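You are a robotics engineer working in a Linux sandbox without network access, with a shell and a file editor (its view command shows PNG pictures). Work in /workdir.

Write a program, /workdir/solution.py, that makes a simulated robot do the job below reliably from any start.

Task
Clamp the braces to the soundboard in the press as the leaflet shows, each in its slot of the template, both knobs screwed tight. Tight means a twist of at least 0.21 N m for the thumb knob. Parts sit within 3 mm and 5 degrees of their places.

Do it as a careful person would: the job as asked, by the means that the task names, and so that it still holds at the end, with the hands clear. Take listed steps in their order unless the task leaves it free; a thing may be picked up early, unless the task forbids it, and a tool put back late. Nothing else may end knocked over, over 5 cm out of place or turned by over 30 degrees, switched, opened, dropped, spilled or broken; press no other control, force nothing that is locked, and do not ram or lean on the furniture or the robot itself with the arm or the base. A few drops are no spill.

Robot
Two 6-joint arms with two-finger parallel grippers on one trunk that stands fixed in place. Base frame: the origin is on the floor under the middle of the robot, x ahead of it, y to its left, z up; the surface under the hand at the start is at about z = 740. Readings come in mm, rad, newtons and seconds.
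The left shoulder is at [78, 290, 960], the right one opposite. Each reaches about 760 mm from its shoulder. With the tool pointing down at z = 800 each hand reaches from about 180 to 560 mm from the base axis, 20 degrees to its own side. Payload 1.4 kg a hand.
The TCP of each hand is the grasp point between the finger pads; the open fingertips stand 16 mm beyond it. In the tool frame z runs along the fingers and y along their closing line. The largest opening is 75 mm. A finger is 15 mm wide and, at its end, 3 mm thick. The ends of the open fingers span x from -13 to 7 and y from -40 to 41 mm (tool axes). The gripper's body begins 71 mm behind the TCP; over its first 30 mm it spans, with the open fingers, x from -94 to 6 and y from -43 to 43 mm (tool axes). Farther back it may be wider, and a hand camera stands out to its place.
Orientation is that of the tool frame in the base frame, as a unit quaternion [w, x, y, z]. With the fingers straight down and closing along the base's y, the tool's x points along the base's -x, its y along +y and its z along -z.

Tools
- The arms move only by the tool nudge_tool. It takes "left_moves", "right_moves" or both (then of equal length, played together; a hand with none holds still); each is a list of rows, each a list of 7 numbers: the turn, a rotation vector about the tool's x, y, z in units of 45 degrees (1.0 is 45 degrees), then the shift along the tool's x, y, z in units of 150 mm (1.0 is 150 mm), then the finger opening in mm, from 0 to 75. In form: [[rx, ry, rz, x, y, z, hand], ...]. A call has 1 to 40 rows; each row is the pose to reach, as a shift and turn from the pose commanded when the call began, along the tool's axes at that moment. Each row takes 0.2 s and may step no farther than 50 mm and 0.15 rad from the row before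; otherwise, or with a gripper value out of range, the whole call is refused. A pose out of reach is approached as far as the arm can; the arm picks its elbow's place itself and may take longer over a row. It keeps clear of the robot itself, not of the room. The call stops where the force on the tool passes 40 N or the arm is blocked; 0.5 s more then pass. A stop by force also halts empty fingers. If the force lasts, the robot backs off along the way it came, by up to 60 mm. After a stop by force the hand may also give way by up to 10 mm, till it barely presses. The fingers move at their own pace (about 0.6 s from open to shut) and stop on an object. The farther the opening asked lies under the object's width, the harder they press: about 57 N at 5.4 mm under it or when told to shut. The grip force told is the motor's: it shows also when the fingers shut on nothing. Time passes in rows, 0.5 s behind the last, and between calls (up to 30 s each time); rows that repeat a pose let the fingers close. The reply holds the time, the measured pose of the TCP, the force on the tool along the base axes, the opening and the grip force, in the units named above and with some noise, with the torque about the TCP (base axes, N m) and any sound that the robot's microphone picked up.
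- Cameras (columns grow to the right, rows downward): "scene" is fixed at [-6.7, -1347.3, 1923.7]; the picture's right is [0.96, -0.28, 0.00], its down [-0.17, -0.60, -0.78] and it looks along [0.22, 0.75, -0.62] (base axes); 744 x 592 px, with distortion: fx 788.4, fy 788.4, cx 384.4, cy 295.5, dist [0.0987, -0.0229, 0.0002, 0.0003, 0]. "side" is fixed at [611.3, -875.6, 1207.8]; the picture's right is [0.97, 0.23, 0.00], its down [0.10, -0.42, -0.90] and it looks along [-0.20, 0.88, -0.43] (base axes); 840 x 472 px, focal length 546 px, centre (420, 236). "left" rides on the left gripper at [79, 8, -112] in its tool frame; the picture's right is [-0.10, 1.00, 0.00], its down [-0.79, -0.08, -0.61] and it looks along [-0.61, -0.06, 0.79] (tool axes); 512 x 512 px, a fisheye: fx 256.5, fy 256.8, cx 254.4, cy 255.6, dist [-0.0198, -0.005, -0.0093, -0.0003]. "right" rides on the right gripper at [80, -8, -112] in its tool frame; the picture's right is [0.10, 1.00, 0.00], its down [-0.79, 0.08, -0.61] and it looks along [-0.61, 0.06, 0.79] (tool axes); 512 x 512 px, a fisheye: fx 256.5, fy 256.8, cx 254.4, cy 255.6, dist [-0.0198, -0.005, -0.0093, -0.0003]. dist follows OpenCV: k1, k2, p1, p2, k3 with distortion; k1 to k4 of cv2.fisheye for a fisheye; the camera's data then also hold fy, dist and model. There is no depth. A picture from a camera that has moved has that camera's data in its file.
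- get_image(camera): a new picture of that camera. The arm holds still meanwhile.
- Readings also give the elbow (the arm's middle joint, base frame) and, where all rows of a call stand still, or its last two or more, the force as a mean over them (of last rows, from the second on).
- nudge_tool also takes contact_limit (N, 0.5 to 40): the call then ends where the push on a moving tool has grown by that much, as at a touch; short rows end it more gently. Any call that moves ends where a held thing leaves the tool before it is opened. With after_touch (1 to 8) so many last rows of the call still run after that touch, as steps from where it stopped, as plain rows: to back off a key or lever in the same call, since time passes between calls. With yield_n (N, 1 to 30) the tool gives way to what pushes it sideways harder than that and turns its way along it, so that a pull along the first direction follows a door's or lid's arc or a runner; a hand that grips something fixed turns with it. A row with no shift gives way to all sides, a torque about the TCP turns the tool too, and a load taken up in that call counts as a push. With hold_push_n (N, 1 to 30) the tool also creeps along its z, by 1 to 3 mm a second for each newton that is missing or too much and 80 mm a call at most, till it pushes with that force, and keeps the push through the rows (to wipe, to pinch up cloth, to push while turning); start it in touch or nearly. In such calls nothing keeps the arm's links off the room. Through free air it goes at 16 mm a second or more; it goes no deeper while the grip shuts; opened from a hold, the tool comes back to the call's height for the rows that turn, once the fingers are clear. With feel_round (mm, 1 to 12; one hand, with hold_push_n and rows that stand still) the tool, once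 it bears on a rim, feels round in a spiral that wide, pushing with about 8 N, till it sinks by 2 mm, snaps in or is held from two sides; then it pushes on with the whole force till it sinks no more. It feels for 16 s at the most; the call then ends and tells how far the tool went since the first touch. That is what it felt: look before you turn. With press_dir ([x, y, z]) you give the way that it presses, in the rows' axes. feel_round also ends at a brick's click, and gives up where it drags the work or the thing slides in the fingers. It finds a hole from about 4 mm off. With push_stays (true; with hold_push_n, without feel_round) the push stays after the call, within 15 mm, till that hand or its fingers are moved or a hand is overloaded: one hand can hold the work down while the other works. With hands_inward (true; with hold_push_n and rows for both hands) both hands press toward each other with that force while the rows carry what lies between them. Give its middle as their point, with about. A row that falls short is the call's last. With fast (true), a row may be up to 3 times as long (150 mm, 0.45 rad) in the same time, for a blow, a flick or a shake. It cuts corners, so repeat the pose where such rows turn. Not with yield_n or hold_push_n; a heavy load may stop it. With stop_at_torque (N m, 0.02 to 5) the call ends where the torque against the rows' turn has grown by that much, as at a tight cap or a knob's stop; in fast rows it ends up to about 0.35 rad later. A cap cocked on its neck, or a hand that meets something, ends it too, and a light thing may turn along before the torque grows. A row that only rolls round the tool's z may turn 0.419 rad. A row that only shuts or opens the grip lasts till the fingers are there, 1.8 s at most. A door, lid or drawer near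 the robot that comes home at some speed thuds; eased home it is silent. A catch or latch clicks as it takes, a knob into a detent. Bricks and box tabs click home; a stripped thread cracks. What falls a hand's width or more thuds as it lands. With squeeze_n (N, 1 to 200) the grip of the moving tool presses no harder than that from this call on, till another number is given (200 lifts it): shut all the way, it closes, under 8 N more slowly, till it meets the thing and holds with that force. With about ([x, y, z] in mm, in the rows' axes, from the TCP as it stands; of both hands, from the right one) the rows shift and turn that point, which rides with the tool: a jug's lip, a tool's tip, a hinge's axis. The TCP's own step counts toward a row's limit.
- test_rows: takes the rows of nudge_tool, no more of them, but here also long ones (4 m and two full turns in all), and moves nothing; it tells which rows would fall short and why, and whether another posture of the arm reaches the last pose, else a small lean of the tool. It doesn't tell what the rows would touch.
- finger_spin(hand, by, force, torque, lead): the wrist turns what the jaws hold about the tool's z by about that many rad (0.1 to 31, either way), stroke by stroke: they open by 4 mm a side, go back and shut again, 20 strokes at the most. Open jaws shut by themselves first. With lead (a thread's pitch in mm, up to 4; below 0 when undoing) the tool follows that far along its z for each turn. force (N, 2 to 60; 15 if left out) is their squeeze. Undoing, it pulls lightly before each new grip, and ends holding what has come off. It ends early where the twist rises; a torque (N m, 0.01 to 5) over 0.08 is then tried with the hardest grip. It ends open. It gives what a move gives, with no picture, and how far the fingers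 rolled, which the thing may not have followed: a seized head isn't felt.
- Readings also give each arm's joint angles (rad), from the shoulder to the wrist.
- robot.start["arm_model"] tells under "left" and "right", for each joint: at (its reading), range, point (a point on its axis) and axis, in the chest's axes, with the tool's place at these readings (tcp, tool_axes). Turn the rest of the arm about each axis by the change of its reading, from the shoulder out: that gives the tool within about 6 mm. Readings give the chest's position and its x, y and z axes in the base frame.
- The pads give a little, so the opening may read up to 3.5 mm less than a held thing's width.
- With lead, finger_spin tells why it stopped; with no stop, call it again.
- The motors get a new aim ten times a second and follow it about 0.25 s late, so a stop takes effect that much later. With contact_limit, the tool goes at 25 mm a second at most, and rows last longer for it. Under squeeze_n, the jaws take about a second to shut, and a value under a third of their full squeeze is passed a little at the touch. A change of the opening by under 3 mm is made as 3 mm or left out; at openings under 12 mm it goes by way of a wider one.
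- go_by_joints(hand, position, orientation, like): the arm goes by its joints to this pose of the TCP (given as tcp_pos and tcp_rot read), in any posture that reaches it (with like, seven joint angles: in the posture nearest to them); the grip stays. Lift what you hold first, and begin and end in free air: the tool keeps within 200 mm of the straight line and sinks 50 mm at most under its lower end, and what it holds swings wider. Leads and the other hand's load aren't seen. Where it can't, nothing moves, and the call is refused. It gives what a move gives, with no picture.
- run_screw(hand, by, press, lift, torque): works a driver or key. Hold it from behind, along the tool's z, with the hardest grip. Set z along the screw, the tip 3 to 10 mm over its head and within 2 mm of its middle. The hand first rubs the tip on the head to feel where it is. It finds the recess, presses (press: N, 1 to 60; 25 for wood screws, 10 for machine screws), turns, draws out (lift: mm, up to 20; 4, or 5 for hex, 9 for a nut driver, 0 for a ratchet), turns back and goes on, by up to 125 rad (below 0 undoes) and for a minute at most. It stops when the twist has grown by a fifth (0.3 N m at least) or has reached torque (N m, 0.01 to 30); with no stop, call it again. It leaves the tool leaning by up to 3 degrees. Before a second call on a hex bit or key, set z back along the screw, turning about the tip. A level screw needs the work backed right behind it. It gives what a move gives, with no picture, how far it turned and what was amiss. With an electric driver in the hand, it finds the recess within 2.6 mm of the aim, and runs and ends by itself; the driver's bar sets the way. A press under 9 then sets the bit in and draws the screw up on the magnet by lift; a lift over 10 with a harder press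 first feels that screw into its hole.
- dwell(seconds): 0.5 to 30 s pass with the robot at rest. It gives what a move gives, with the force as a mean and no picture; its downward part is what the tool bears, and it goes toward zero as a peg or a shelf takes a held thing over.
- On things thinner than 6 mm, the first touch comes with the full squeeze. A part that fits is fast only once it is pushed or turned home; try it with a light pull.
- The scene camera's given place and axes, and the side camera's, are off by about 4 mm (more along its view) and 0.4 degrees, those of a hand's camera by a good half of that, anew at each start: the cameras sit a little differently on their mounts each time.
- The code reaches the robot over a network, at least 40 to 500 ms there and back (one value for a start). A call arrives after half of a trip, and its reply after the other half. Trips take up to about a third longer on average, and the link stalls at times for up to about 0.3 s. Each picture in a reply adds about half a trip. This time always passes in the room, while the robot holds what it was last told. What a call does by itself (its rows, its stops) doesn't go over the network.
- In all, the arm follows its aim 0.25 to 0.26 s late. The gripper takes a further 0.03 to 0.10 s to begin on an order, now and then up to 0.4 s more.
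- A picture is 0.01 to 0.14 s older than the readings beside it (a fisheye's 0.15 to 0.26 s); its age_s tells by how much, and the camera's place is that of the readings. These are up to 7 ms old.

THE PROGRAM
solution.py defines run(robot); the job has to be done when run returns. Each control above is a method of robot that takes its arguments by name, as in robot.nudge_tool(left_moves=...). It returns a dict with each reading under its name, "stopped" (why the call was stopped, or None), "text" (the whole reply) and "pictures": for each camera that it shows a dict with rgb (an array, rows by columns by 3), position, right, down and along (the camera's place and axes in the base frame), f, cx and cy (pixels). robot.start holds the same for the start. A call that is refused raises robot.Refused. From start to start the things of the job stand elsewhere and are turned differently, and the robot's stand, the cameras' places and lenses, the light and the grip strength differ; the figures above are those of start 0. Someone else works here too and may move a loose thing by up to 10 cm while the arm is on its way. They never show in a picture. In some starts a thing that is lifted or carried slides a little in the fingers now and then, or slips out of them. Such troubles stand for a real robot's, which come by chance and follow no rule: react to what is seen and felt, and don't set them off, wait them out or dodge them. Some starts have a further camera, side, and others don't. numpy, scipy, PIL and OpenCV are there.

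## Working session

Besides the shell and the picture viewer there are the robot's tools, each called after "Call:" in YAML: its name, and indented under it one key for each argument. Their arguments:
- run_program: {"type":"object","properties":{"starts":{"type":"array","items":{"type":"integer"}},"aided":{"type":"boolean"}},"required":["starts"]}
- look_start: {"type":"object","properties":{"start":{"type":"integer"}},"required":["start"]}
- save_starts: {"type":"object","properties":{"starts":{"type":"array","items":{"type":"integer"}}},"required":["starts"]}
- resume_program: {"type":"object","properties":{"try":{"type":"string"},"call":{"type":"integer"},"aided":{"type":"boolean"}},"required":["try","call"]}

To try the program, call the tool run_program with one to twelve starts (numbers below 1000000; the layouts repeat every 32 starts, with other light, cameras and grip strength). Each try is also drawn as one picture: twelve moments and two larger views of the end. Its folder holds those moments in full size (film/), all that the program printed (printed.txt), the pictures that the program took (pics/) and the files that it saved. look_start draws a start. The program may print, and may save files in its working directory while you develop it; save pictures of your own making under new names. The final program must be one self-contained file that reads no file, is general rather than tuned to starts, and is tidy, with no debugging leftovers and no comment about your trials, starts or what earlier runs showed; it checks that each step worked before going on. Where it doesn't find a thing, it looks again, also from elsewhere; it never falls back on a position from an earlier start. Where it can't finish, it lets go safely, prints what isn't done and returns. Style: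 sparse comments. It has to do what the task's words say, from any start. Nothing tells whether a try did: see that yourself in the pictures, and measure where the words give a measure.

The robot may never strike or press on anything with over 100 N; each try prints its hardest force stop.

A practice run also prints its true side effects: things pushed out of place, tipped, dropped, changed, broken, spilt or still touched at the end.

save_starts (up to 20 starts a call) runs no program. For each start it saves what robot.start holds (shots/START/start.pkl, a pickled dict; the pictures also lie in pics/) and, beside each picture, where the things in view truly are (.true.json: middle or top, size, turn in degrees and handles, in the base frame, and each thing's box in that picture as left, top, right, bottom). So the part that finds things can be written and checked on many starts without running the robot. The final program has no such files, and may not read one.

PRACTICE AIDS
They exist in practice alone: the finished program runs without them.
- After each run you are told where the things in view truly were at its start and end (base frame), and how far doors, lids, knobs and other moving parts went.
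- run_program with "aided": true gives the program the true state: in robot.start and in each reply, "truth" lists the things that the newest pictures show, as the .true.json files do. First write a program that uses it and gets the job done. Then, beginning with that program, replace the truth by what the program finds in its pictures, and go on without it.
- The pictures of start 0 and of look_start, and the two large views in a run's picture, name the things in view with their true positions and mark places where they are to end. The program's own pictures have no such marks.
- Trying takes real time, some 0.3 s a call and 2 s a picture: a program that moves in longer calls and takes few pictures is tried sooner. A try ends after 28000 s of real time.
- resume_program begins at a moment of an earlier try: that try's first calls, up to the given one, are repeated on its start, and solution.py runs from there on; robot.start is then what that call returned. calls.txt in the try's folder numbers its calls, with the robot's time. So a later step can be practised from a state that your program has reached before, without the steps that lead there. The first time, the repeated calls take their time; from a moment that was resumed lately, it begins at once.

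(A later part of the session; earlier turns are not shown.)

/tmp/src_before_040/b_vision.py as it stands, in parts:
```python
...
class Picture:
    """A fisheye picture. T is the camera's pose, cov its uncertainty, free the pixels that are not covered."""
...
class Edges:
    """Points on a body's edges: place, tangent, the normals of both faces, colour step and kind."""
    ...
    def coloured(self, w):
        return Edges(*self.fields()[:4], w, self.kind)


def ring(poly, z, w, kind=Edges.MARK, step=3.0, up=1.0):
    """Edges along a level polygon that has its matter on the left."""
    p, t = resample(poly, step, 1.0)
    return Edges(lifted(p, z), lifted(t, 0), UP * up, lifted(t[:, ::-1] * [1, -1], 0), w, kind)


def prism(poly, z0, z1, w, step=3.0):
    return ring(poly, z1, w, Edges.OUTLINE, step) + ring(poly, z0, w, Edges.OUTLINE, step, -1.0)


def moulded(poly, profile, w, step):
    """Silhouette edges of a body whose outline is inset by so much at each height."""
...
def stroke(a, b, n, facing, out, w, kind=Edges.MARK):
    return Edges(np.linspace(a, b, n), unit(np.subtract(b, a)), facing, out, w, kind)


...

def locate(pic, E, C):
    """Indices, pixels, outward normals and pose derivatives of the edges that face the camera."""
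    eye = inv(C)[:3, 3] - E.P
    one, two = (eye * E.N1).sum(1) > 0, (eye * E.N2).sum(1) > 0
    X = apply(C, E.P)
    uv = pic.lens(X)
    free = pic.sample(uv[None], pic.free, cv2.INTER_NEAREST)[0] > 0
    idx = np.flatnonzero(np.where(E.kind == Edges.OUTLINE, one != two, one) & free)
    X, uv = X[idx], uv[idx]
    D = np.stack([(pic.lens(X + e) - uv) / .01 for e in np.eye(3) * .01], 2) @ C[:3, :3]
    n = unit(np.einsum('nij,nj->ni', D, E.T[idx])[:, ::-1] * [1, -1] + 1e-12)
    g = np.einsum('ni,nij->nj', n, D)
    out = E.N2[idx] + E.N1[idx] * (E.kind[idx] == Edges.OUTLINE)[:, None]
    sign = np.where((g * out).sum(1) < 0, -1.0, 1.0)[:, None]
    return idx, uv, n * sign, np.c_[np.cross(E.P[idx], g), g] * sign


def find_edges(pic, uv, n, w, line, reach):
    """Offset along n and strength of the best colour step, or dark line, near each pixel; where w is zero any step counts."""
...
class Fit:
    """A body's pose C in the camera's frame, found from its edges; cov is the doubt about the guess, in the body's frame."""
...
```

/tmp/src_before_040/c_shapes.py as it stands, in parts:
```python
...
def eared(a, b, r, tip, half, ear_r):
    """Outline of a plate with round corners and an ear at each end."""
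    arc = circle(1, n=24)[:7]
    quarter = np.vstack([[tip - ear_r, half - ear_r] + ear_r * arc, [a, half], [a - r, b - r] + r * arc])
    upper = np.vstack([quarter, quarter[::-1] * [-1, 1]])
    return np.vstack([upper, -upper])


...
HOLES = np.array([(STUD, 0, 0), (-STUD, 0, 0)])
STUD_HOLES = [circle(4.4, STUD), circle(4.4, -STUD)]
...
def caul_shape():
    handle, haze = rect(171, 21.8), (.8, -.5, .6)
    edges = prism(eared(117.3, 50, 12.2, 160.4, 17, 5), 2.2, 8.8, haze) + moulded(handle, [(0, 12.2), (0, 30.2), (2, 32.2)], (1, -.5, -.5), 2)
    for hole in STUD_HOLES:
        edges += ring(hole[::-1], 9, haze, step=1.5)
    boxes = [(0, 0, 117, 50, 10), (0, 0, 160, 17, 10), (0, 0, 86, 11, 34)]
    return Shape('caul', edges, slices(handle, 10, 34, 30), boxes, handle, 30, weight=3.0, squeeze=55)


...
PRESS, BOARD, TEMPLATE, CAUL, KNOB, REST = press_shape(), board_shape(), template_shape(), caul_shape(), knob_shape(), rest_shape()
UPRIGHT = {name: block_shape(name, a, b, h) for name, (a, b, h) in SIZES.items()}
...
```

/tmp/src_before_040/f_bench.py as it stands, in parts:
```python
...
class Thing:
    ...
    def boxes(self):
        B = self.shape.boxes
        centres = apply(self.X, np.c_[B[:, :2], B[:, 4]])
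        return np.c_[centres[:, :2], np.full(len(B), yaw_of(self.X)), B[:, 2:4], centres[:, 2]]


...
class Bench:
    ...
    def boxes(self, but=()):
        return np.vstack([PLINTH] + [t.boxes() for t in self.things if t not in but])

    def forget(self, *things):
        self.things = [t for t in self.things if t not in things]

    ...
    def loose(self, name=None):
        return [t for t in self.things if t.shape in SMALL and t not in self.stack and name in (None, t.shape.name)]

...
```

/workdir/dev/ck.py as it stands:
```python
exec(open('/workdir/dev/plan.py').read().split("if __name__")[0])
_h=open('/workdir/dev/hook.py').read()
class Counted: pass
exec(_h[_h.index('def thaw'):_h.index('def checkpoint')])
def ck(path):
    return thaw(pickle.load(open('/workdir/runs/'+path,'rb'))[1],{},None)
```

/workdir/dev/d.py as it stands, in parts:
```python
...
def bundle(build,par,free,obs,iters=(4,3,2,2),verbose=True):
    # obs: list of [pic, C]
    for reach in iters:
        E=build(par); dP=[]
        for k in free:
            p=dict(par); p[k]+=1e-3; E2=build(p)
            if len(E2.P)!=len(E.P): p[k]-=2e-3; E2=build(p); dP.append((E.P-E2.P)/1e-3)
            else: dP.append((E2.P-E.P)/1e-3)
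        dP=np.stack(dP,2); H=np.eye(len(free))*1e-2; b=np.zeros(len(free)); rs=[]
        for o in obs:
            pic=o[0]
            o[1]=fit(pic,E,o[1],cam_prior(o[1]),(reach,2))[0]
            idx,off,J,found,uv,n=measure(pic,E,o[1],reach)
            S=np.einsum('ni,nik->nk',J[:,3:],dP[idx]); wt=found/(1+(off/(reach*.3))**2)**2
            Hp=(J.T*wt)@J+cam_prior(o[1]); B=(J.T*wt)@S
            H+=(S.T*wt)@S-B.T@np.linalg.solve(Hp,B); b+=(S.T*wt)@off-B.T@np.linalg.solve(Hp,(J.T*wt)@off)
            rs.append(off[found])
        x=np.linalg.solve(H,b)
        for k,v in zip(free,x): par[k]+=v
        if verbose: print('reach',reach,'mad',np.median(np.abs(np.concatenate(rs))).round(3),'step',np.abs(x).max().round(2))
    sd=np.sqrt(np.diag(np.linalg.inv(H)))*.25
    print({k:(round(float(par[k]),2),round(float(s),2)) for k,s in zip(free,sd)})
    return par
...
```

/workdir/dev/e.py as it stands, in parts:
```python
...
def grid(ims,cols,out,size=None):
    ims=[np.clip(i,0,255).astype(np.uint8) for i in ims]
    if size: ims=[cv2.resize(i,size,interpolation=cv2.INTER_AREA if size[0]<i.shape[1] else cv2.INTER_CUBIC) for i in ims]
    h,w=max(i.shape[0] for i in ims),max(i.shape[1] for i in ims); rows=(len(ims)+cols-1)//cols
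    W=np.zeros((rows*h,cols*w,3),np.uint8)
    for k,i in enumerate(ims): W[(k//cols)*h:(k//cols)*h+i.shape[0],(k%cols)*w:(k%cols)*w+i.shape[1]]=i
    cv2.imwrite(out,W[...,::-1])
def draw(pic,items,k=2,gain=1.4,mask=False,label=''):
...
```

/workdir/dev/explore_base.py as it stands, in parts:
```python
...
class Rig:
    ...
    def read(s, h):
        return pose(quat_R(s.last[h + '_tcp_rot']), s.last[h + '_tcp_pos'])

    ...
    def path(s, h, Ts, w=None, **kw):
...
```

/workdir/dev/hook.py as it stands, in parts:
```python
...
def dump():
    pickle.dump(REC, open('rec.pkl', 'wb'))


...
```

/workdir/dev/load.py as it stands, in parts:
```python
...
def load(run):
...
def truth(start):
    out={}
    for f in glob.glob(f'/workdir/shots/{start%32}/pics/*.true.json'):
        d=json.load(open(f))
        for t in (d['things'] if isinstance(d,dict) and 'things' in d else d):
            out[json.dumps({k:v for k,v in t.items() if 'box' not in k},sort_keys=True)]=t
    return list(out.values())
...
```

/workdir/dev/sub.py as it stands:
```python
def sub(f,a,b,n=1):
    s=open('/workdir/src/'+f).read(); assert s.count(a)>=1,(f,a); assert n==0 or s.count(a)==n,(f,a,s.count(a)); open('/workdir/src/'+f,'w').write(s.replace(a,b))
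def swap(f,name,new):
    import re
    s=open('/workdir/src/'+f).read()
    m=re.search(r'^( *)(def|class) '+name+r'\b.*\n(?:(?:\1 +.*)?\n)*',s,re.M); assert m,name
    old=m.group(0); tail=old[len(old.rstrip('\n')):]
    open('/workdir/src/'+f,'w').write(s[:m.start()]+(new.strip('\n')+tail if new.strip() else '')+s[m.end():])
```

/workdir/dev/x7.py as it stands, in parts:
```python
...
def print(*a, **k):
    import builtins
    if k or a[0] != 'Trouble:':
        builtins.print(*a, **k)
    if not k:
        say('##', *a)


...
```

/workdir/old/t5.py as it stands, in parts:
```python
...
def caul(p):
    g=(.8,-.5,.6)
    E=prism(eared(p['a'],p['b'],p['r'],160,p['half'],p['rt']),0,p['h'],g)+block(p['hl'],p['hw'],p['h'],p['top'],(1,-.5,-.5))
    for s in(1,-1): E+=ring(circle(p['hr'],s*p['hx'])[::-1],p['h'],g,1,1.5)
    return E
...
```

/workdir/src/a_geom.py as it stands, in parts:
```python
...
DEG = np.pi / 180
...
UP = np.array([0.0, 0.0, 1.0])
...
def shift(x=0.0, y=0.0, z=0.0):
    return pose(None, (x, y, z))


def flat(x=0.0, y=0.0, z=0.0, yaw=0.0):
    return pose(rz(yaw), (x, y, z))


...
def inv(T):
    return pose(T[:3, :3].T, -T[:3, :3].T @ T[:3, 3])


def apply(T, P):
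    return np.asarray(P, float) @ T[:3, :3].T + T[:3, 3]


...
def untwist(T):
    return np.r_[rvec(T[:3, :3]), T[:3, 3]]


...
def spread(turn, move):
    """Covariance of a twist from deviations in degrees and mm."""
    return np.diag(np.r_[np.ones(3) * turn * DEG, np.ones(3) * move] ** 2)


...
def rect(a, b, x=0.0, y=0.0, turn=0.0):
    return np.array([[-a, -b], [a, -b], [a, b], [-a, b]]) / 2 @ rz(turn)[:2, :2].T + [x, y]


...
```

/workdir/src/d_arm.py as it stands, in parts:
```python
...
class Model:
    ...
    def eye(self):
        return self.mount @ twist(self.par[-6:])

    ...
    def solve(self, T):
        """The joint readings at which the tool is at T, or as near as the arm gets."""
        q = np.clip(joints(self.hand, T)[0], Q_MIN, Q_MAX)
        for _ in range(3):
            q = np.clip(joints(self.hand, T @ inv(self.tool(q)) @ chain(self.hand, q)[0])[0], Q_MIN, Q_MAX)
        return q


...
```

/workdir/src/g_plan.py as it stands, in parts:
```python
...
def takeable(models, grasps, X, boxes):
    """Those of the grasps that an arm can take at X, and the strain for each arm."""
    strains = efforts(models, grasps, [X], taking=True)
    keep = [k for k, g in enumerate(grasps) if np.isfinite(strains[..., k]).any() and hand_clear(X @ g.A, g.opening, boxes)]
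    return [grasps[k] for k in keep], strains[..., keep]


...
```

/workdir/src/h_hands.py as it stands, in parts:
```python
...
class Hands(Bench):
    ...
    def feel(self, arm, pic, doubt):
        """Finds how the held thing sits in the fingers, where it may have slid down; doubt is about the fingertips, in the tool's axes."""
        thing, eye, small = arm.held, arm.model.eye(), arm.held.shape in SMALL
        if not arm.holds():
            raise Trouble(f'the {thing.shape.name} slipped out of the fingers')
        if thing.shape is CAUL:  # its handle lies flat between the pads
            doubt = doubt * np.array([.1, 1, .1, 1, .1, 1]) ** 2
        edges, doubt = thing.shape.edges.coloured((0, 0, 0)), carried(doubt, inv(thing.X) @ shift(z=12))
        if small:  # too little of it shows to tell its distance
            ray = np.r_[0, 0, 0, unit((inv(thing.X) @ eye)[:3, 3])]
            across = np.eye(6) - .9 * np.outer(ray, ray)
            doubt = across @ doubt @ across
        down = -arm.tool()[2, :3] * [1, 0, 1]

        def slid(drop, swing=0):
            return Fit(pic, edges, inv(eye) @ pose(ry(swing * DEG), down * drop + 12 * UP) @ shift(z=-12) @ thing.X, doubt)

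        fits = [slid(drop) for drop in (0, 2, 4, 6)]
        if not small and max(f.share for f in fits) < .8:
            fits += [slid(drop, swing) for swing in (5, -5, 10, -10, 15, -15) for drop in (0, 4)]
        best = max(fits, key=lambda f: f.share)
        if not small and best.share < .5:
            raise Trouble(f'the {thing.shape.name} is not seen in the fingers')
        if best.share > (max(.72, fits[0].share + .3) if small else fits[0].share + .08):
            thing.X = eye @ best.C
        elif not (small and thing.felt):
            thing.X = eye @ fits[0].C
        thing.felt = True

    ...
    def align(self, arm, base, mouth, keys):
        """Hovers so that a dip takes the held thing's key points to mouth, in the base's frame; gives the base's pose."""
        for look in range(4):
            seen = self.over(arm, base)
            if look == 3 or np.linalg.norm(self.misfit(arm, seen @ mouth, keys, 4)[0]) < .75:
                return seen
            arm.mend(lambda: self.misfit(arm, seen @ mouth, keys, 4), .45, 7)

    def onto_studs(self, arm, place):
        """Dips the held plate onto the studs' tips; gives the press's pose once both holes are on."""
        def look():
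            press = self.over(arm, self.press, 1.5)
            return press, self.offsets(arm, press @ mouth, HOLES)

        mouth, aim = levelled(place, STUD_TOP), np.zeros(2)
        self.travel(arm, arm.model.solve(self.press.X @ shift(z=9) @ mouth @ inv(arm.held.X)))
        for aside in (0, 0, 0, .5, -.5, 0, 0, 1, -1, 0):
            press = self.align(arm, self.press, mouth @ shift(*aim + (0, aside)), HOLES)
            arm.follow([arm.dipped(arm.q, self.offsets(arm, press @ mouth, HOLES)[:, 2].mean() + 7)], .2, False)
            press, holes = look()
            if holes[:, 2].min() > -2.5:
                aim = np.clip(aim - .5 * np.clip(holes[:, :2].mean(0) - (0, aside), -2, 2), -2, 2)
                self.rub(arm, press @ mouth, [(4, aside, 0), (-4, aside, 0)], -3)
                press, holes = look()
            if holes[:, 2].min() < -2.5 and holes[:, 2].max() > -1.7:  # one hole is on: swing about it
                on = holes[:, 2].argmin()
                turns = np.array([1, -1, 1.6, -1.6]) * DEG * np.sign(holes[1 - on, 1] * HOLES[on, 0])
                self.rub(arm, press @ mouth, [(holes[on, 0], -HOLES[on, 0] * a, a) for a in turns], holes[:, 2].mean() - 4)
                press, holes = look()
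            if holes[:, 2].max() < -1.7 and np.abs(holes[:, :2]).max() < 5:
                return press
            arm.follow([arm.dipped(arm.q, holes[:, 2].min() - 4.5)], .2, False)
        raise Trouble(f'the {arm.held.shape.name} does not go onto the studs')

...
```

View /tmp/o.png

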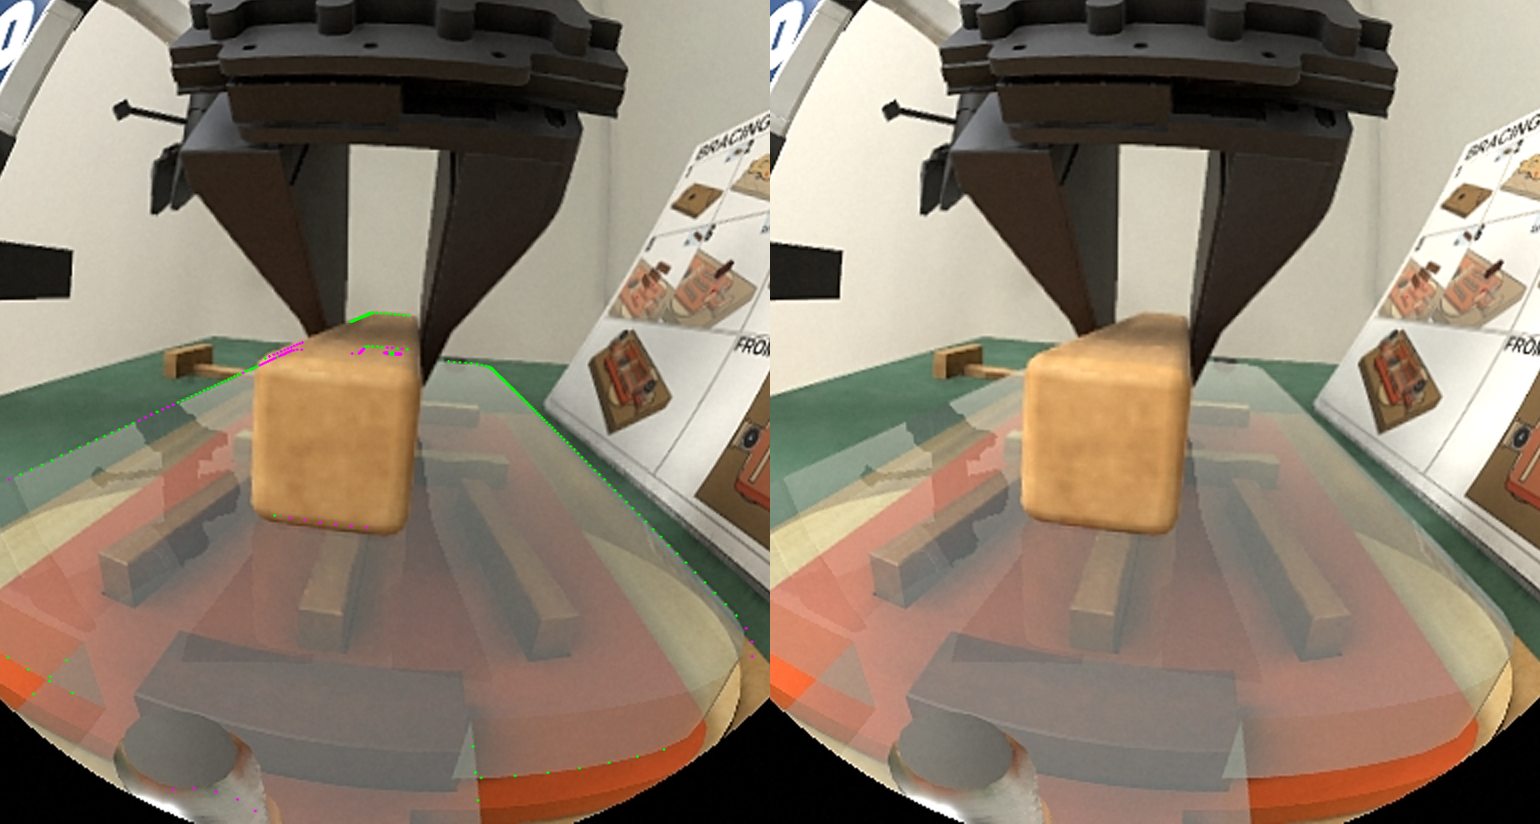

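```bash
cd /workdir && cat > /tmp/t4.py <<'EOF'
exec(open('/workdir/dev/load.py').read())
D=pickle.load(open('/tmp/caul.pkl','rb'))
def P(d):
    pic=Picture(dict(rgb=d[2],f=d[4][0],fy=d[4][1],cx=d[5][0],cy=d[5][1],dist=d[6])); pic.free=d[3]; return pic
D=[(d[0],d[1],P(d),d[7],d[8]) for d in D if not d[0].startswith('035')]
def rounded(a,b,z0,z1,r,w):
    """Silhouette edges of a box with rounded edges."""
    half,middle,edges=np.array([a,b,z1-z0])/2-r,UP*(z0+z1)/2,[]
    for k,step in enumerate((3,1.2,1.2)):
        along,u,v=np.roll(np.eye(3),-k,0)
        for angle in (np.arange(12)+.5)*30*DEG:
            one,out,two=(u*np.cos(angle+d)+v*np.sin(angle+d) for d in (-15*DEG,0,15*DEG))
            centre=middle+half*np.sign(out)+r*out
            edges.append(stroke(centre-half*along,centre+half*along,int(2*half[k]/step),one,two,w,Edges.OUTLINE))
    return sum(edges[1:],edges[0])
def model(a,b,z0,z1,r,holes=True):
    e=prism(eared(117.3,50,12.2,160.4,17,5),2.2,8.8,(0,0,0))+rounded(a,b,z0,z1,r,(0,0,0))
    for hole in STUD_HOLES: e+=ring(hole[::-1],9,(0,0,0),step=1.5)
    return e
def test(E,show=False):
    out=[]
    for run,i,pic,cf,pf in D:
        f=Fit(pic,E,cf['C'],cf['cov']); f=Fit(pic,E,f.C,cf['cov'])
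        e=inv(pf['C'])@f.C; eye=inv(f.C)[:3,3]; s=np.sign(eye[0])*np.sign(e[0,0])
        out.append([abs(eye[0]),eye[2],apply(e,HOLES).mean(0)[0]*s,e[2,3],f.share,f.good])
        if show: print(run,i,np.array(out[-1]))
    o=np.array(out); A=(o[:,0]<150)&(o[:,1]<50); B=o[:,0]>160; C=o[:,1]>50
    return ' '.join(f'{o[g,2].mean():5.2f}±{o[g,2].std():.2f} sh {o[g,4].mean():.3f} n {o[g,5].mean():.0f} |' for g in (A,B,C))
if __name__=='__main__':
    print('old',test(CAUL.edges.coloured((0,0,0))))
    for p in [(170,22,10,32,2),(171,22,10,32,2),(172,22,10,32,2),(170,22,10,32,3),(171,22,10,32,3),(172,22,10,32,3),(171,22,9,32,3),(171,22,11,32,3),(171,22,10,33,3),(171,22,10,34,3),(171,22,10,31,3)]:
        print(p,test(model(*p)))
EOF
python3 /tmp/t4.py; python3 - <<'EOF'
exec(open('/workdir/dev/load.py').read())
print([t for t in truth(0) if 'caul' in t['name']][0])
EOF
```

```text
old  1.69±1.17 sh 0.649 n 193 |  0.31±0.75 sh 0.686 n 226 | -0.19±0.71 sh 0.819 n 231 |
(170, 22, 10, 32, 2)  1.54±1.15 sh 0.640 n 207 |  0.13±0.76 sh 0.661 n 233 | -0.42±0.80 sh 0.784 n 225 |
(171, 22, 10, 32, 2)  1.25±1.14 sh 0.615 n 201 |  0.09±0.68 sh 0.655 n 231 | -0.59±0.74 sh 0.778 n 225 |
(172, 22, 10, 32, 2)  0.71±1.08 sh 0.618 n 203 |  0.21±0.82 sh 0.651 n 231 | -0.92±0.73 sh 0.760 n 220 |
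(170, 22, 10, 32, 3)  1.70±1.17 sh 0.628 n 199 |  0.13±0.73 sh 0.645 n 224 | -0.21±0.77 sh 0.795 n 223 |
(171, 22, 10, 32, 3)  1.63±1.15 sh 0.636 n 202 |  0.15±0.76 sh 0.644 n 224 | -0.24±0.66 sh 0.783 n 221 |
(172, 22, 10, 32, 3)  1.68±1.18 sh 0.617 n 196 |  0.17±0.74 sh 0.632 n 220 | -0.64±0.71 sh 0.790 n 225 |
(171, 22, 9, 32, 3)  0.42±1.29 sh 0.618 n 200 |  0.21±0.77 sh 0.664 n 232 | -0.60±0.71 sh 0.802 n 230 |
(171, 22, 11, 32, 3)  1.67±1.16 sh 0.603 n 191 |  0.24±0.81 sh 0.644 n 223 | -0.05±0.65 sh 0.764 n 214 |
(171, 22, 10, 33, 3)  1.61±1.15 sh 0.675 n 215 |  0.13±0.70 sh 0.709 n 247 | -0.17±0.71 sh 0.813 n 230 |
(171, 22, 10, 34, 3)  1.63±1.15 sh 0.595 n 190 |  0.13±0.72 sh 0.597 n 208 | -0.19±0.71 sh 0.754 n 213 |
(171, 22, 10, 31, 3)  1.60±1.16 sh 0.587 n 187 |  0.16±0.74 sh 0.601 n 208 | -0.42±0.77 sh 0.740 n 208 |
{'name': 'clear caul', 'centre': [306.0, 104.0, 757.0], 'size': [320.0, 100.0, 34.0], 'yaw': -91.0, 'tilt': 0, 'foot_top_z': [740.0, 774.0], 'box': [106, 118, 343, 211]}
```

```bash
cd /workdir && cat > /tmp/t5.py <<'EOF'
exec(open('/tmp/t4.py').read().split("if __name__")[0])
if not os.path.exists('/tmp/caul2.pkl'):
    X=[]
    for run in sorted(glob.glob('/workdir/runs/037*')):
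        R,get=load(os.path.basename(run)); n=0
        for i,m in enumerate(R['pics']):
            H=[f for f in m['fits'] if 32<f['top']<33 and f['share']>.7 and f['good']>150]
            if H and m['width']>30:
                pic=get(i); X.append((os.path.basename(run),i,pic.img.astype(np.uint8),pic.free,pic.f,pic.c,pic.k,max(H,key=lambda f:f['share']),None))
    pickle.dump(X,open('/tmp/caul2.pkl','wb'))
D2=[(d[0],d[1],P(d),d[7],d[8]) for d in pickle.load(open('/tmp/caul2.pkl','rb'))]
print(len(D2))
names='a b z0 z1 r pa pb pz0 pz1 tip half pr'.split()
def model2(t):
    a,b,z0,z1,r,pa,pb,p0,p1,tip,half,pr=t
    return rounded(a,b,z0,z1,r,(0,0,0)),eared(pa,pb,pr,tip,half,5),p0,p1
def edges(t,base=None):
    h,poly,p0,p1=model2(t)
    return h+prism(poly,p0,p1,(0,0,0))
def dP(t):
    E=edges(t); out=[]
    for k in range(len(t)):
        F=edges(t+np.eye(len(t))[k]*1e-3)
        out.append((F.P-E.P)/1e-3 if len(F.P)==len(E.P) else np.zeros_like(E.P))
    return E,np.stack(out,2)
t0=np.array([171,22,9.5,33.2,3,117.3,50,2.2,8.8,160.4,17,12.2]); t=t0.copy()
ALL=D+D2; Cs=[d[3]['C'] for d in ALL]
for it in range(7):
    E,G=dP(t); H=np.diag(np.array([1,1,1,1,1,1,1e4,1e4,1,1,1,1.])); g=H@(t0-t); sh=[]
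    for k,(run,i,pic,cf,pf) in enumerate(ALL):
        f=Fit(pic,E,Cs[k],spread(1,2.5),reach=4 if it<4 else 3); Cs[k]=f.C; sh.append(f.share)
        idx,uv,n,J=locate(pic,E,f.C); reach=4 if it<3 else 2
        off,st=find_edges(pic,uv,n,E.w[idx],E.kind[idx]==2,reach)
        w=(st>3)/(1+(off/(reach*.35))**2)**2
        Jt=np.einsum('ni,nik->nk',J[:,3:],G[idx])
        A=(J.T*w)@J+np.linalg.inv(spread(5,20)); B=(J.T*w)@Jt
        H+=(Jt.T*w)@Jt-B.T@np.linalg.solve(A,B); g+=(Jt.T*w)@off-B.T@np.linalg.solve(A,(J.T*w)@off)
    t=t+np.linalg.solve(H,g); print(dict(zip(names,t.round(2).tolist())),np.mean(sh[:len(D)]).round(3),np.mean(sh[len(D):]).round(3))
for k,(run,i,pic,cf,pf) in enumerate(D):
    e=inv(pf['C'])@Cs[k]; eye=inv(Cs[k])[:3,3]; s=np.sign(eye[0])*np.sign(e[0,0])
    print(run,i,eye.round(),(apply(e,HOLES).mean(0)[:2]*s).round(1),round(e[2,3],1),round(sh[k],2))
E=edges(t)
grid([draw(D[k][2],[(E,Cs[k])],2)[200:,130:900] for k in (13,4)],2,'/tmp/o.png')
EOF
python3 /tmp/t5.py
```

```text
41
{'a': 170.55, 'b': 21.88, 'z0': 10.22, 'z1': 33.87, 'r': 3.0, 'pa': 117.3, 'pb': 50.0, 'pz0': 2.2, 'pz1': 9.75, 'tip': 160.44, 'half': 17.03, 'pr': 12.32} 0.754 0.859
{'a': 170.37, 'b': 22.02, 'z0': 10.64, 'z1': 34.68, 'r': 3.58, 'pa': 117.17, 'pb': 50.0, 'pz0': 2.2, 'pz1': 10.52, 'tip': 160.35, 'half': 17.03, 'pr': 12.31} 0.768 0.887
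{'a': 170.56, 'b': 22.09, 'z0': 11.21, 'z1': 35.45, 'r': 3.77, 'pa': 117.25, 'pb': 50.0, 'pz0': 2.2, 'pz1': 11.32, 'tip': 160.44, 'half': 17.02, 'pr': 12.42} 0.782 0.896
{'a': 170.9, 'b': 22.15, 'z0': 11.5, 'z1': 35.84, 'r': 3.91, 'pa': 117.36, 'pb': 50.0, 'pz0': 2.2, 'pz1': 11.67, 'tip': 160.67, 'half': 17.02, 'pr': 12.46} 0.805 0.894
{'a': 171.06, 'b': 22.19, 'z0': 11.63, 'z1': 36.03, 'r': 3.97, 'pa': 117.42, 'pb': 50.0, 'pz0': 2.2, 'pz1': 11.84, 'tip': 160.79, 'half': 17.02, 'pr': 12.49} 0.812 0.896
{'a': 171.13, 'b': 22.21, 'z0': 11.7, 'z1': 36.12, 'r': 4.0, 'pa': 117.45, 'pb': 50.0, 'pz0': 2.2, 'pz1': 11.93, 'tip': 160.85, 'half': 17.02, 'pr': 12.53} 0.813 0.896
{'a': 171.16, 'b': 22.21, 'z0': 11.73, 'z1': 36.17, 'r': 4.01, 'pa': 117.46, 'pb': 50.0, 'pz0': 2.2, 'pz1': 11.96, 'tip': 160.89, 'half': 17.02, 'pr': 12.55} 0.814 0.896
034_start72 49 [171.   9.  44.] [ 1.4 -0.4] 34.4 0.92
034_start72 50 [171.   9.  44.] [-0.3  0.4] 22.6 0.93
036_start75 8 [173.  -8.  45.] [-3.9 -0.1] 22.5 0.69
036_start75 9 [168.  -8.  45.] [-0.4 -0.2] 16.6 0.77
037_start100 186 [148.  -6.  41.] [0.5 0.8] 23.3 0.66
037_start100 187 [149.  -7.  43.] [-1.3 -0.5] 22.9 0.74
037_start104 158 [-165.   -6.   40.] [0.  0.2] 33.6 0.89
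037_start104 159 [-165.   -6.   40.] [-0.2  0.7] 21.7 0.88
037_start107 120 [-165.    8.   44.] [0.3 0.3] 35.6 0.75
037_start107 121 [-169.    8.   44.] [-4.7 -0.1] 22.9 0.66
037_start113 238 [-147.   -9.   42.] [ 1.5 -0.3] 36.0 0.75
037_start113 239 [-147.  -10.   43.] [-0.4  0.4] 22.5 0.83
037_start114 121 [-147.    6.   44.] [0.  0.3] 35.6 0.8
037_start114 122 [-147.    6.   44.] [-0.7 -0. ] 17.9 0.78
037_start116 116 [-131.   -9.   93.] [0.2 0. ] 35.5 0.88
037_start116 117 [-131.   -9.   93.] [-1.3  1.4] 23.0 0.88
037_start120 119 [-138.   -6.   80.] [-0.8 -0.1] 33.9 0.88
037_start120 120 [-138.   -6.   80.] [-1.1  0.4] 22.9 0.81
037_start121 115 [ 54.   7. 155.] [-1.6  0.3] 32.5 0.82
037_start121 116 [ 54.   7. 155.] [-0.2 -0.2] 22.4 0.93
037_start97 142 [149.   8.  44.] [-3.6  0.7] 22.6 0.8
037_start97 143 [149.   8.  44.] [0.6 0.7] 16.7 0.69
037_start98 99 [-119.    9.  113.] [0.3 0.5] 34.6 0.88
037_start98 100 [-119.    9.  113.] [ 0.3 -0. ] 21.5 0.93
```

View /tmp/o.png

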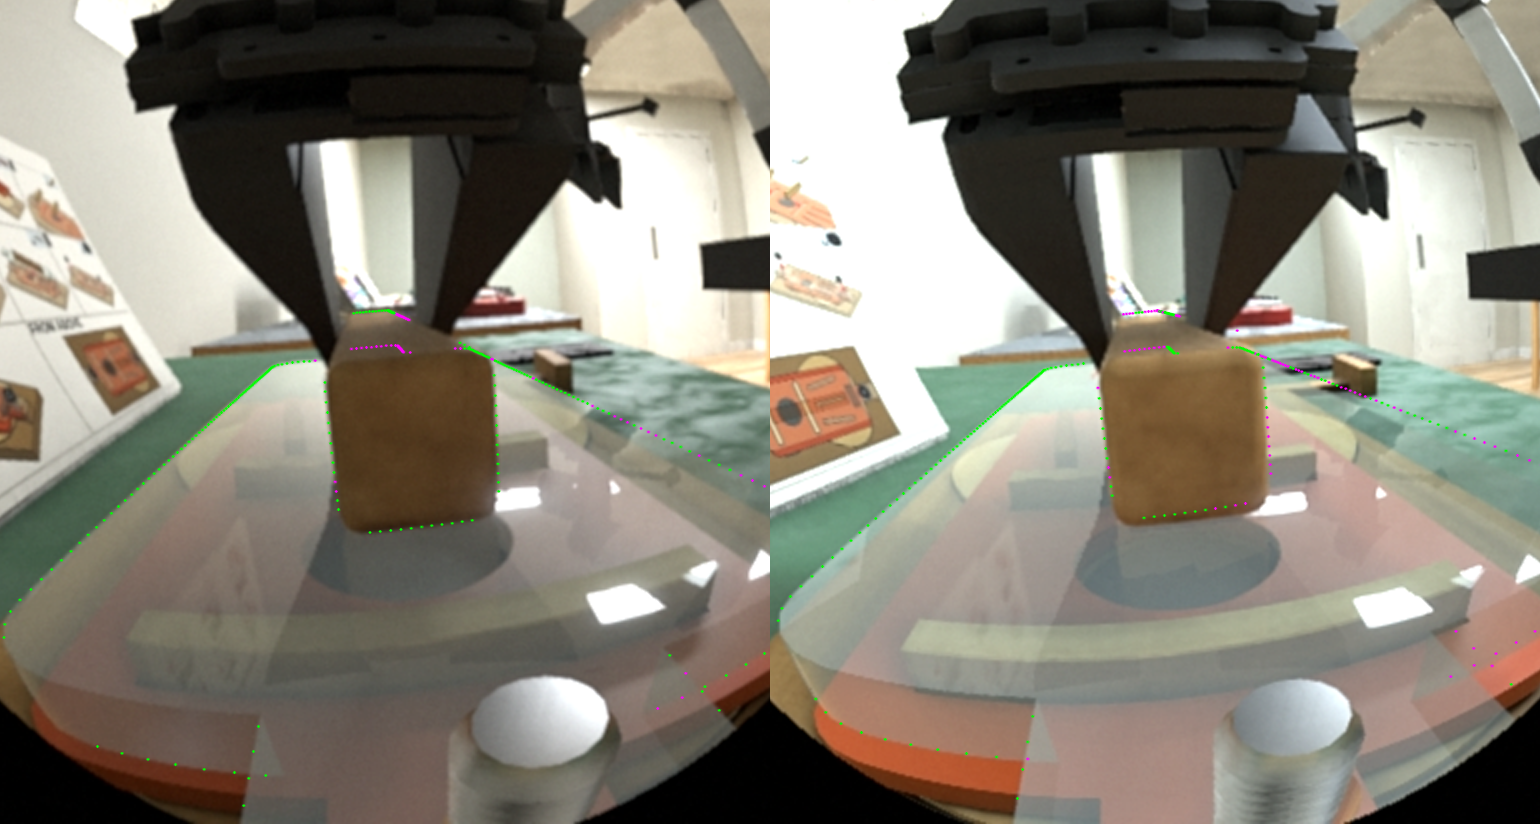

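```bash
cd /workdir && cat > /tmp/e3.py <<'EOF'
exec(open('dev/sub.py').read())
sub('b_vision.py','''def locate(pic, E, C):''','''def rounded(size, middle, r, w):
    """Silhouette edges of a box with rounded edges."""
    half, edges = np.array(size) / 2 - r, []
    for k, step in enumerate((3, 1.2, 1.2)):
        along, u, v = np.roll(np.eye(3), -k, 0)
        for angle in np.arange(15, 360, 30) * DEG:
            one, out, two = (u * np.cos(angle + d) + v * np.sin(angle + d) for d in (-15 * DEG, 0, 15 * DEG))
            centre = middle + half * np.sign(out) + r * out
            edges.append(stroke(centre - half * along, centre + half * along, int(2 * half[k] / step), one, two, w, Edges.OUTLINE))
    return sum(edges[1:], edges[0])


def locate(pic, E, C):''')
sub('c_shapes.py','''    handle, haze = rect(171, 21.8), (.8, -.5, .6)
    edges = prism(eared(117.3, 50, 12.2, 160.4, 17, 5), 2.2, 8.8, haze) + moulded(handle, [(0, 12.2), (0, 30.2), (2, 32.2)], (1, -.5, -.5), 2)
    for hole in STUD_HOLES:
        edges += ring(hole[::-1], 9, haze, step=1.5)
''','''    handle, haze = rect(170.5, 22), (.8, -.5, .6)
    edges = prism(eared(117.2, 50, 12.4, 160.4, 17, 5), 0, 9.8, haze) + rounded((170.6, 22.1, 24.3), UP * 21.75, 4, (1, -.5, -.5))
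    for hole in STUD_HOLES:
        edges += ring(hole[::-1], 9.8, haze, step=1.5)
''')
EOF
python3 /tmp/e3.py; cat > /tmp/t6.py <<'EOF'
exec(open('/tmp/t4.py').read().split("def rounded")[0])
E=CAUL.edges.coloured((0,0,0)); print(len(E.P))
for run,i,pic,cf,pf in D:
    out=[]
    for dx in (-4,-2,0,2):
        s=np.sign(inv(cf['C'])[0,3]); G=cf['C']@shift(dx*s,0,-1.2)
        f=Fit(pic,E,G,cf['cov'])
        f=Fit(pic,E,f.C,cf['cov'])
        e=inv(pf['C'])@f.C; eye=inv(f.C)[:3,3]; s=np.sign(eye[0])*np.sign(e[0,0])
        out.append(f'{apply(e,HOLES).mean(0)[0]*s:5.1f} z{e[2,3]:.1f} {f.share:.2f} |')
    print(run,i,eye.round(),*out)
print(np.sqrt(np.diag(cf['cov'])))
EOF
python3 /tmp/t6.py
```

```text
1504
034_start72 49 [170.   9.  42.]   1.6 z36.6 0.86 |   1.6 z36.6 0.86 |   1.6 z36.6 0.86 |   1.6 z36.6 0.86 |
034_start72 50 [170.   9.  42.]  -0.1 z24.7 0.84 |  -0.1 z24.7 0.84 |  -0.1 z24.7 0.84 |  -0.1 z24.7 0.84 |
036_start75 8 [168.  -8.  43.]  -3.5 z24.7 0.63 |   0.6 z24.7 0.73 |   0.6 z24.7 0.73 |   0.6 z24.7 0.73 |
036_start75 9 [168.  -8.  42.]  -0.2 z18.8 0.70 |  -0.2 z18.7 0.71 |  -0.2 z18.7 0.71 |  -0.2 z18.7 0.71 |
037_start100 186 [144.  -7.  41.]   0.1 z23.8 0.66 |   0.1 z23.8 0.66 |   0.1 z23.8 0.66 |   4.9 z24.0 0.53 |
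037_start100 187 [149.  -7.  41.]  -1.1 z25.1 0.70 |  -1.1 z25.1 0.70 |  -1.1 z25.1 0.70 |  -1.1 z25.1 0.70 |
037_start104 158 [-165.   -6.   38.]   0.3 z35.8 0.81 |   0.3 z35.8 0.81 |   0.3 z35.8 0.81 |   0.3 z35.8 0.81 |
037_start104 159 [-165.   -6.   38.]   0.0 z23.9 0.82 |   0.0 z23.9 0.82 |   0.0 z23.9 0.82 |   0.0 z23.9 0.82 |
037_start107 120 [-165.    8.   42.]   0.4 z37.7 0.73 |   0.4 z37.7 0.74 |   0.5 z37.7 0.73 |   0.5 z37.7 0.73 |
037_start107 121 [-165.    8.   42.]  -4.1 z25.1 0.62 |  -1.2 z25.1 0.72 |  -1.2 z25.1 0.72 |  -1.2 z25.1 0.73 |
037_start113 238 [-146.   -9.   40.]   1.9 z38.2 0.75 |   1.9 z38.2 0.75 |   1.9 z38.2 0.76 |   1.9 z38.2 0.75 |
037_start113 239 [-142.  -10.   40.]  -0.3 z24.7 0.79 |  -0.3 z24.7 0.79 |  -0.3 z24.7 0.79 |   4.2 z24.7 0.71 |
037_start114 121 [-147.    6.   42.]   0.2 z37.8 0.75 |   0.2 z37.8 0.75 |   0.2 z37.8 0.75 |   0.2 z37.8 0.75 |
037_start114 122 [-145.    6.   42.]  -0.5 z20.0 0.70 |  -0.5 z20.0 0.70 |  -0.5 z20.0 0.70 |   1.4 z20.0 0.59 |
037_start116 116 [-131.   -9.   91.]  -1.5 z37.7 0.74 |   0.5 z37.7 0.82 |   0.5 z37.7 0.82 |   0.5 z37.7 0.82 |
037_start116 117 [-131.   -9.   91.]  -0.9 z25.2 0.83 |  -0.9 z25.2 0.83 |  -0.9 z25.2 0.84 |  -0.9 z25.2 0.83 |
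037_start120 119 [-137.   -6.   78.]  -0.5 z36.0 0.81 |  -0.5 z36.1 0.79 |  -0.5 z36.1 0.79 |  -0.5 z36.1 0.79 |
037_start120 120 [-137.   -6.   78.]  -3.8 z25.2 0.60 |  -0.7 z25.1 0.76 |  -0.7 z25.1 0.76 |  -0.7 z25.1 0.76 |
037_start121 115 [ 53.   7. 153.]  -5.7 z34.6 0.68 |  -1.5 z34.6 0.78 |  -1.4 z34.6 0.78 |  -1.3 z34.6 0.79 |
037_start121 116 [ 54.   7. 153.]  -4.3 z24.5 0.79 |  -0.2 z24.4 0.88 |  -0.1 z24.5 0.87 |  -0.1 z24.5 0.88 |
037_start97 142 [145.   8.  42.]  -3.4 z24.7 0.75 |  -3.4 z24.7 0.76 |  -3.4 z24.7 0.76 |  -0.2 z24.8 0.65 |
037_start97 143 [143.   8.  42.]   0.6 z18.8 0.70 |   0.6 z18.8 0.70 |   0.6 z18.8 0.70 |   5.6 z18.9 0.67 |
037_start98 99 [-118.    9.  111.]  -3.8 z36.9 0.71 |   0.5 z36.9 0.84 |   0.5 z36.9 0.84 |   0.5 z36.9 0.84 |
037_start98 100 [-119.    9.  111.]  -4.4 z23.4 0.69 |   0.6 z23.7 0.88 |   0.6 z23.7 0.88 |   0.6 z23.7 0.88 |
[0.   0.03 0.   1.6  0.16 1.5 ]
```

```bash
cd /workdir && cat > /tmp/e4.py <<'EOF'
exec(open('dev/sub.py').read())
sub('h_hands.py','''            fits += [slid(drop, swing) for swing in (5, -5, 10, -10, 15, -15) for drop in (0, 4)]
        best = max(fits, key=lambda f: f.share)
        if not small and best.share < .5:''','''            fits += [slid(drop, swing) for swing in (5, -5, 10, -10, 15, -15) for drop in (0, 4)]
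            fits += [Fit(pic, edges, max(fits, key=lambda f: f.share).C @ shift(x), doubt) for x in (-3.5, 3.5)]
        best = max(fits, key=lambda f: f.share)
        if not small and best.share < .45:''')
sub('h_hands.py','if small else fits[0].share + .08)','if small else fits[0].share + .06)')
sub('h_hands.py','''        for aside in (0, 0, 0, .5, -.5, 0, 0, 1, -1, 0):
            press = self.align(arm, self.press, mouth @ shift(*aim + (0, aside)), HOLES)''','''        for along, aside in ((0, 0), (0, 0), (0, 0), (0, .6), (0, -.6), (2, 0), (-2, 0), (0, 1.2), (0, -1.2), (0, 0)):
            press = self.align(arm, self.press, mouth @ shift(*aim + (along, aside)), HOLES)''')
sub('h_hands.py','holes[:, :2].mean(0) - (0, aside), -2, 2)','holes[:, :2].mean(0) - (along, aside), -2, 2)')
EOF
python3 /tmp/e4.py; cat > /tmp/t7.py <<'EOF'
exec(open('/tmp/t4.py').read().split("def rounded")[0])
D2=[(d[0],d[1],P(d),d[7],d[8]) for d in pickle.load(open('/tmp/caul2.pkl','rb'))]
for run,i,pic,cf,pf in D2:
    f=Fit(pic,CAUL.edges,cf['guess'],cf['cov'])
    print(run[9:],i,inv(f.C)[:3,3].round(),f"{cf['share']:.2f} {cf['good']} -> {f.share:.2f} {f.good}",untwist(inv(cf['C'])@f.C)[3:].round(1))
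print(len(CAUL.edges.P))
EOF
python3 /tmp/t7.py
```

```text
100 14 [ 84.  78. 333.] 0.97 469 -> 0.94 432 [-0.4 -0.1 -1.1]
100 173 [149.  -4.  70.] 0.78 316 -> 0.77 294 [-1.2 -0.  -1. ]
100 190 [ 95. 151. 227.] 0.75 366 -> 0.62 282 [-0.  -0.1 -0.9]
104 14 [-83.  76. 330.] 0.98 477 -> 0.96 441 [ 0.2 -0.1 -0.9]
104 152 [-167.   -4.   68.] 0.79 358 -> 0.81 345 [-0.2 -0.  -1. ]
104 161 [-84. 158. 227.] 0.71 345 -> 0.69 318 [ 0.  -0.  -1.1]
107 14 [-54. -95. 329.] 0.94 457 -> 0.89 408 [ 0.2 -0.1 -0.4]
107 115 [-167.   13.   71.] 0.73 332 -> 0.74 318 [-0.1  0.  -1.1]
107 123 [-106. -144.  229.] 0.89 431 -> 0.62 282 [ 0.1  0.6 -1.5]
109 14 [ 52. -79. 327.] 0.97 471 -> 0.96 440 [ 0.1  0.1 -0.9]
113 14 [-77.  88. 330.] 0.97 471 -> 0.95 433 [ 0.1 -0.  -0.7]
113 112 [-148.  -12.   68.] 0.90 364 -> 0.90 344 [ 1.3  0.  -1.1]
113 171 [-83.  81. 354.] 0.96 464 -> 0.96 438 [ 0.5 -0.1 -1.2]
113 172 [-148.  -10.   64.] 0.73 296 -> 0.77 292 [ 1.6 -0.  -1. ]
113 226 [-82.  79. 352.] 0.96 467 -> 0.97 444 [ 0.5 -0.  -0.9]
113 227 [-145.  -11.   64.] 0.82 328 -> 0.84 319 [ 1.5 -0.  -1.1]
113 249 [-100.  149.  220.] 0.74 361 -> 0.69 315 [ 0.1 -0.4 -1.4]
113 250 [-145.  -10.   83.] 0.74 293 -> 0.74 275 [ 0.3  0.  -0.9]
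113 265 [-101.  149.  219.] 0.74 357 -> 0.62 284 [-0.2 -0.4 -1.5]
114 14 [ 75.  88. 327.] 0.95 462 -> 0.91 415 [-0.9 -0.3 -1.5]
114 105 [148.  -0.  71.] 0.78 317 -> 0.79 298 [-1.  0. -1.]
114 109 [-85. -80. 349.] 0.96 468 -> 0.90 414 [ 1.2  0.4 -2.1]
114 110 [-146.    3.   67.] 0.79 318 -> 0.78 297 [ 1.3 -0.  -1.1]
114 114 [-83. -77. 352.] 0.96 464 -> 0.90 410 [ 1.4  0.3 -2. ]
114 115 [-148.    5.   71.] 0.77 311 -> 0.72 272 [ 1.2 -0.  -1.1]
114 124 [-100. -151.  220.] 0.84 407 -> 0.62 282 [-0.   0.8 -1.8]
116 14 [-99.  55. 330.] 0.80 388 -> 0.81 370 [ 0.1 -0.  -0.7]
116 111 [-136.   -9.  118.] 0.88 347 -> 0.89 328 [-0.1  0.  -0.9]
116 119 [-78. 117. 253.] 0.83 403 -> 0.64 293 [ 0.2 -0.5 -2. ]
120 14 [-65. 102. 331.] 0.95 460 -> 0.86 396 [ 0.  -0.1 -0.8]
120 113 [-141.   -3.  106.] 0.81 322 -> 0.84 311 [ 0.1  0.  -1. ]
120 123 [-61. 127. 252.] 0.86 415 -> 0.67 306 [ 0.1 -0.3 -1.5]
121 14 [  56. -119.  325.] 0.89 433 -> 0.83 379 [-0.1  0.1 -1. ]
121 109 [ 56.   5. 177.] 0.94 335 -> 0.94 288 [-0.  -0.  -0.9]
121 119 [-52. 127. 249.] 0.87 422 -> 0.64 294 [-0.  -0.5 -1.5]
97 14 [ 86. -71. 332.] 0.92 447 -> 0.92 422 [ 0.1  0.1 -0.6]
97 128 [154.   7.  70.] 0.80 335 -> 0.83 323 [-1.2 -0.  -1. ]
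97 144 [ 113. -146.  222.] 0.81 391 -> 0.53 241 [ 0.3  0.7 -1.7]
98 14 [-100.  -95.  329.] 0.93 450 -> 0.89 409 [ 0.6  0.2 -1.2]
98 93 [-119.    6.  139.] 0.82 320 -> 0.83 301 [-0.2 -0.  -1. ]
98 102 [ -79. -118.  254.] 0.87 421 -> 0.66 303 [ 0.2  0.4 -1.3]
1504
```

```bash
cd /workdir && cat > /tmp/t7.py <<'EOF'
exec(open('/tmp/t4.py').read().split("def rounded")[0])
D2=[(d[0],d[1],P(d),d[7],d[8]) for d in pickle.load(open('/tmp/caul2.pkl','rb'))]
for run,i,pic,cf,pf in D2:
    if not 200<inv(cf['C'])[2,3]<280: continue
    f=Fit(pic,CAUL.edges.coloured((0,0,0)),cf['guess'],cf['cov'])
    print(run[9:],i,inv(f.C)[:3,3].round(),f"{cf['share']:.2f} {cf['good']} -> {f.share:.2f} {f.good}",untwist(inv(cf['guess'])@f.C)[3:].round(1))
EOF
python3 /tmp/t7.py; cat > /tmp/t8.py <<'EOF'
exec(open('/workdir/dev/ck.py').read())
b=ck('037_start100/ck_9.pkl')
t=Thing(UPRIGHT['tail block'],flat(758,-244,740,97*DEG))
b.forget(*b.loose('tail block'))
for x in (755,758,761,764,767,770):
    t.X=flat(x,-244,740,97*DEG)
    g,s=takeable(b.models,t.shape.grasps+t.shape.rough,t.X,b.boxes())
    print(x,[(k.tilt,round(k.cost,1),round(float(v),1)) for k,v in zip(g,s.min(0)[0])])
EOF
python3 /tmp/t8.py
```

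```text
100 190 [ 94. 150. 229.] 0.75 366 -> 0.92 420 [-0.9  0.  -0.2]
104 161 [-83. 156. 228.] 0.71 345 -> 0.93 426 [-0.1 -0.4 -2.8]
107 123 [-104. -143.  230.] 0.89 431 -> 0.93 426 [ 0.2  0.8 -0.1]
113 249 [-99. 149. 220.] 0.74 361 -> 0.93 424 [ 0.4 -0.5  1.2]
113 265 [-101.  149.  220.] 0.74 357 -> 0.91 418 [ 0.2 -0.2 -1.9]
114 124 [ -99. -150.  222.] 0.84 407 -> 0.90 412 [ 0.7 -0.4 -2.1]
116 119 [-78. 114. 254.] 0.83 403 -> 0.88 402 [ 0.5 -1.   0.3]
120 123 [-61. 124. 253.] 0.86 415 -> 0.90 410 [ 0.8 -0.2  0. ]
121 119 [-51. 124. 250.] 0.87 422 -> 0.89 409 [ 0.2 -0.5  0.4]
97 144 [ 113. -146.  222.] 0.81 391 -> 0.84 385 [ 0.   0.4 -1.9]
98 102 [ -77. -115.  256.] 0.87 421 -> 0.88 404 [ 0.3  0.8 -0. ]
755 [(50, 3.9, 7.2)]
758 []
761 [(51, 5.8, 4.6)]
764 [(51, 5.8, 6.7)]
767 []
770 []
```

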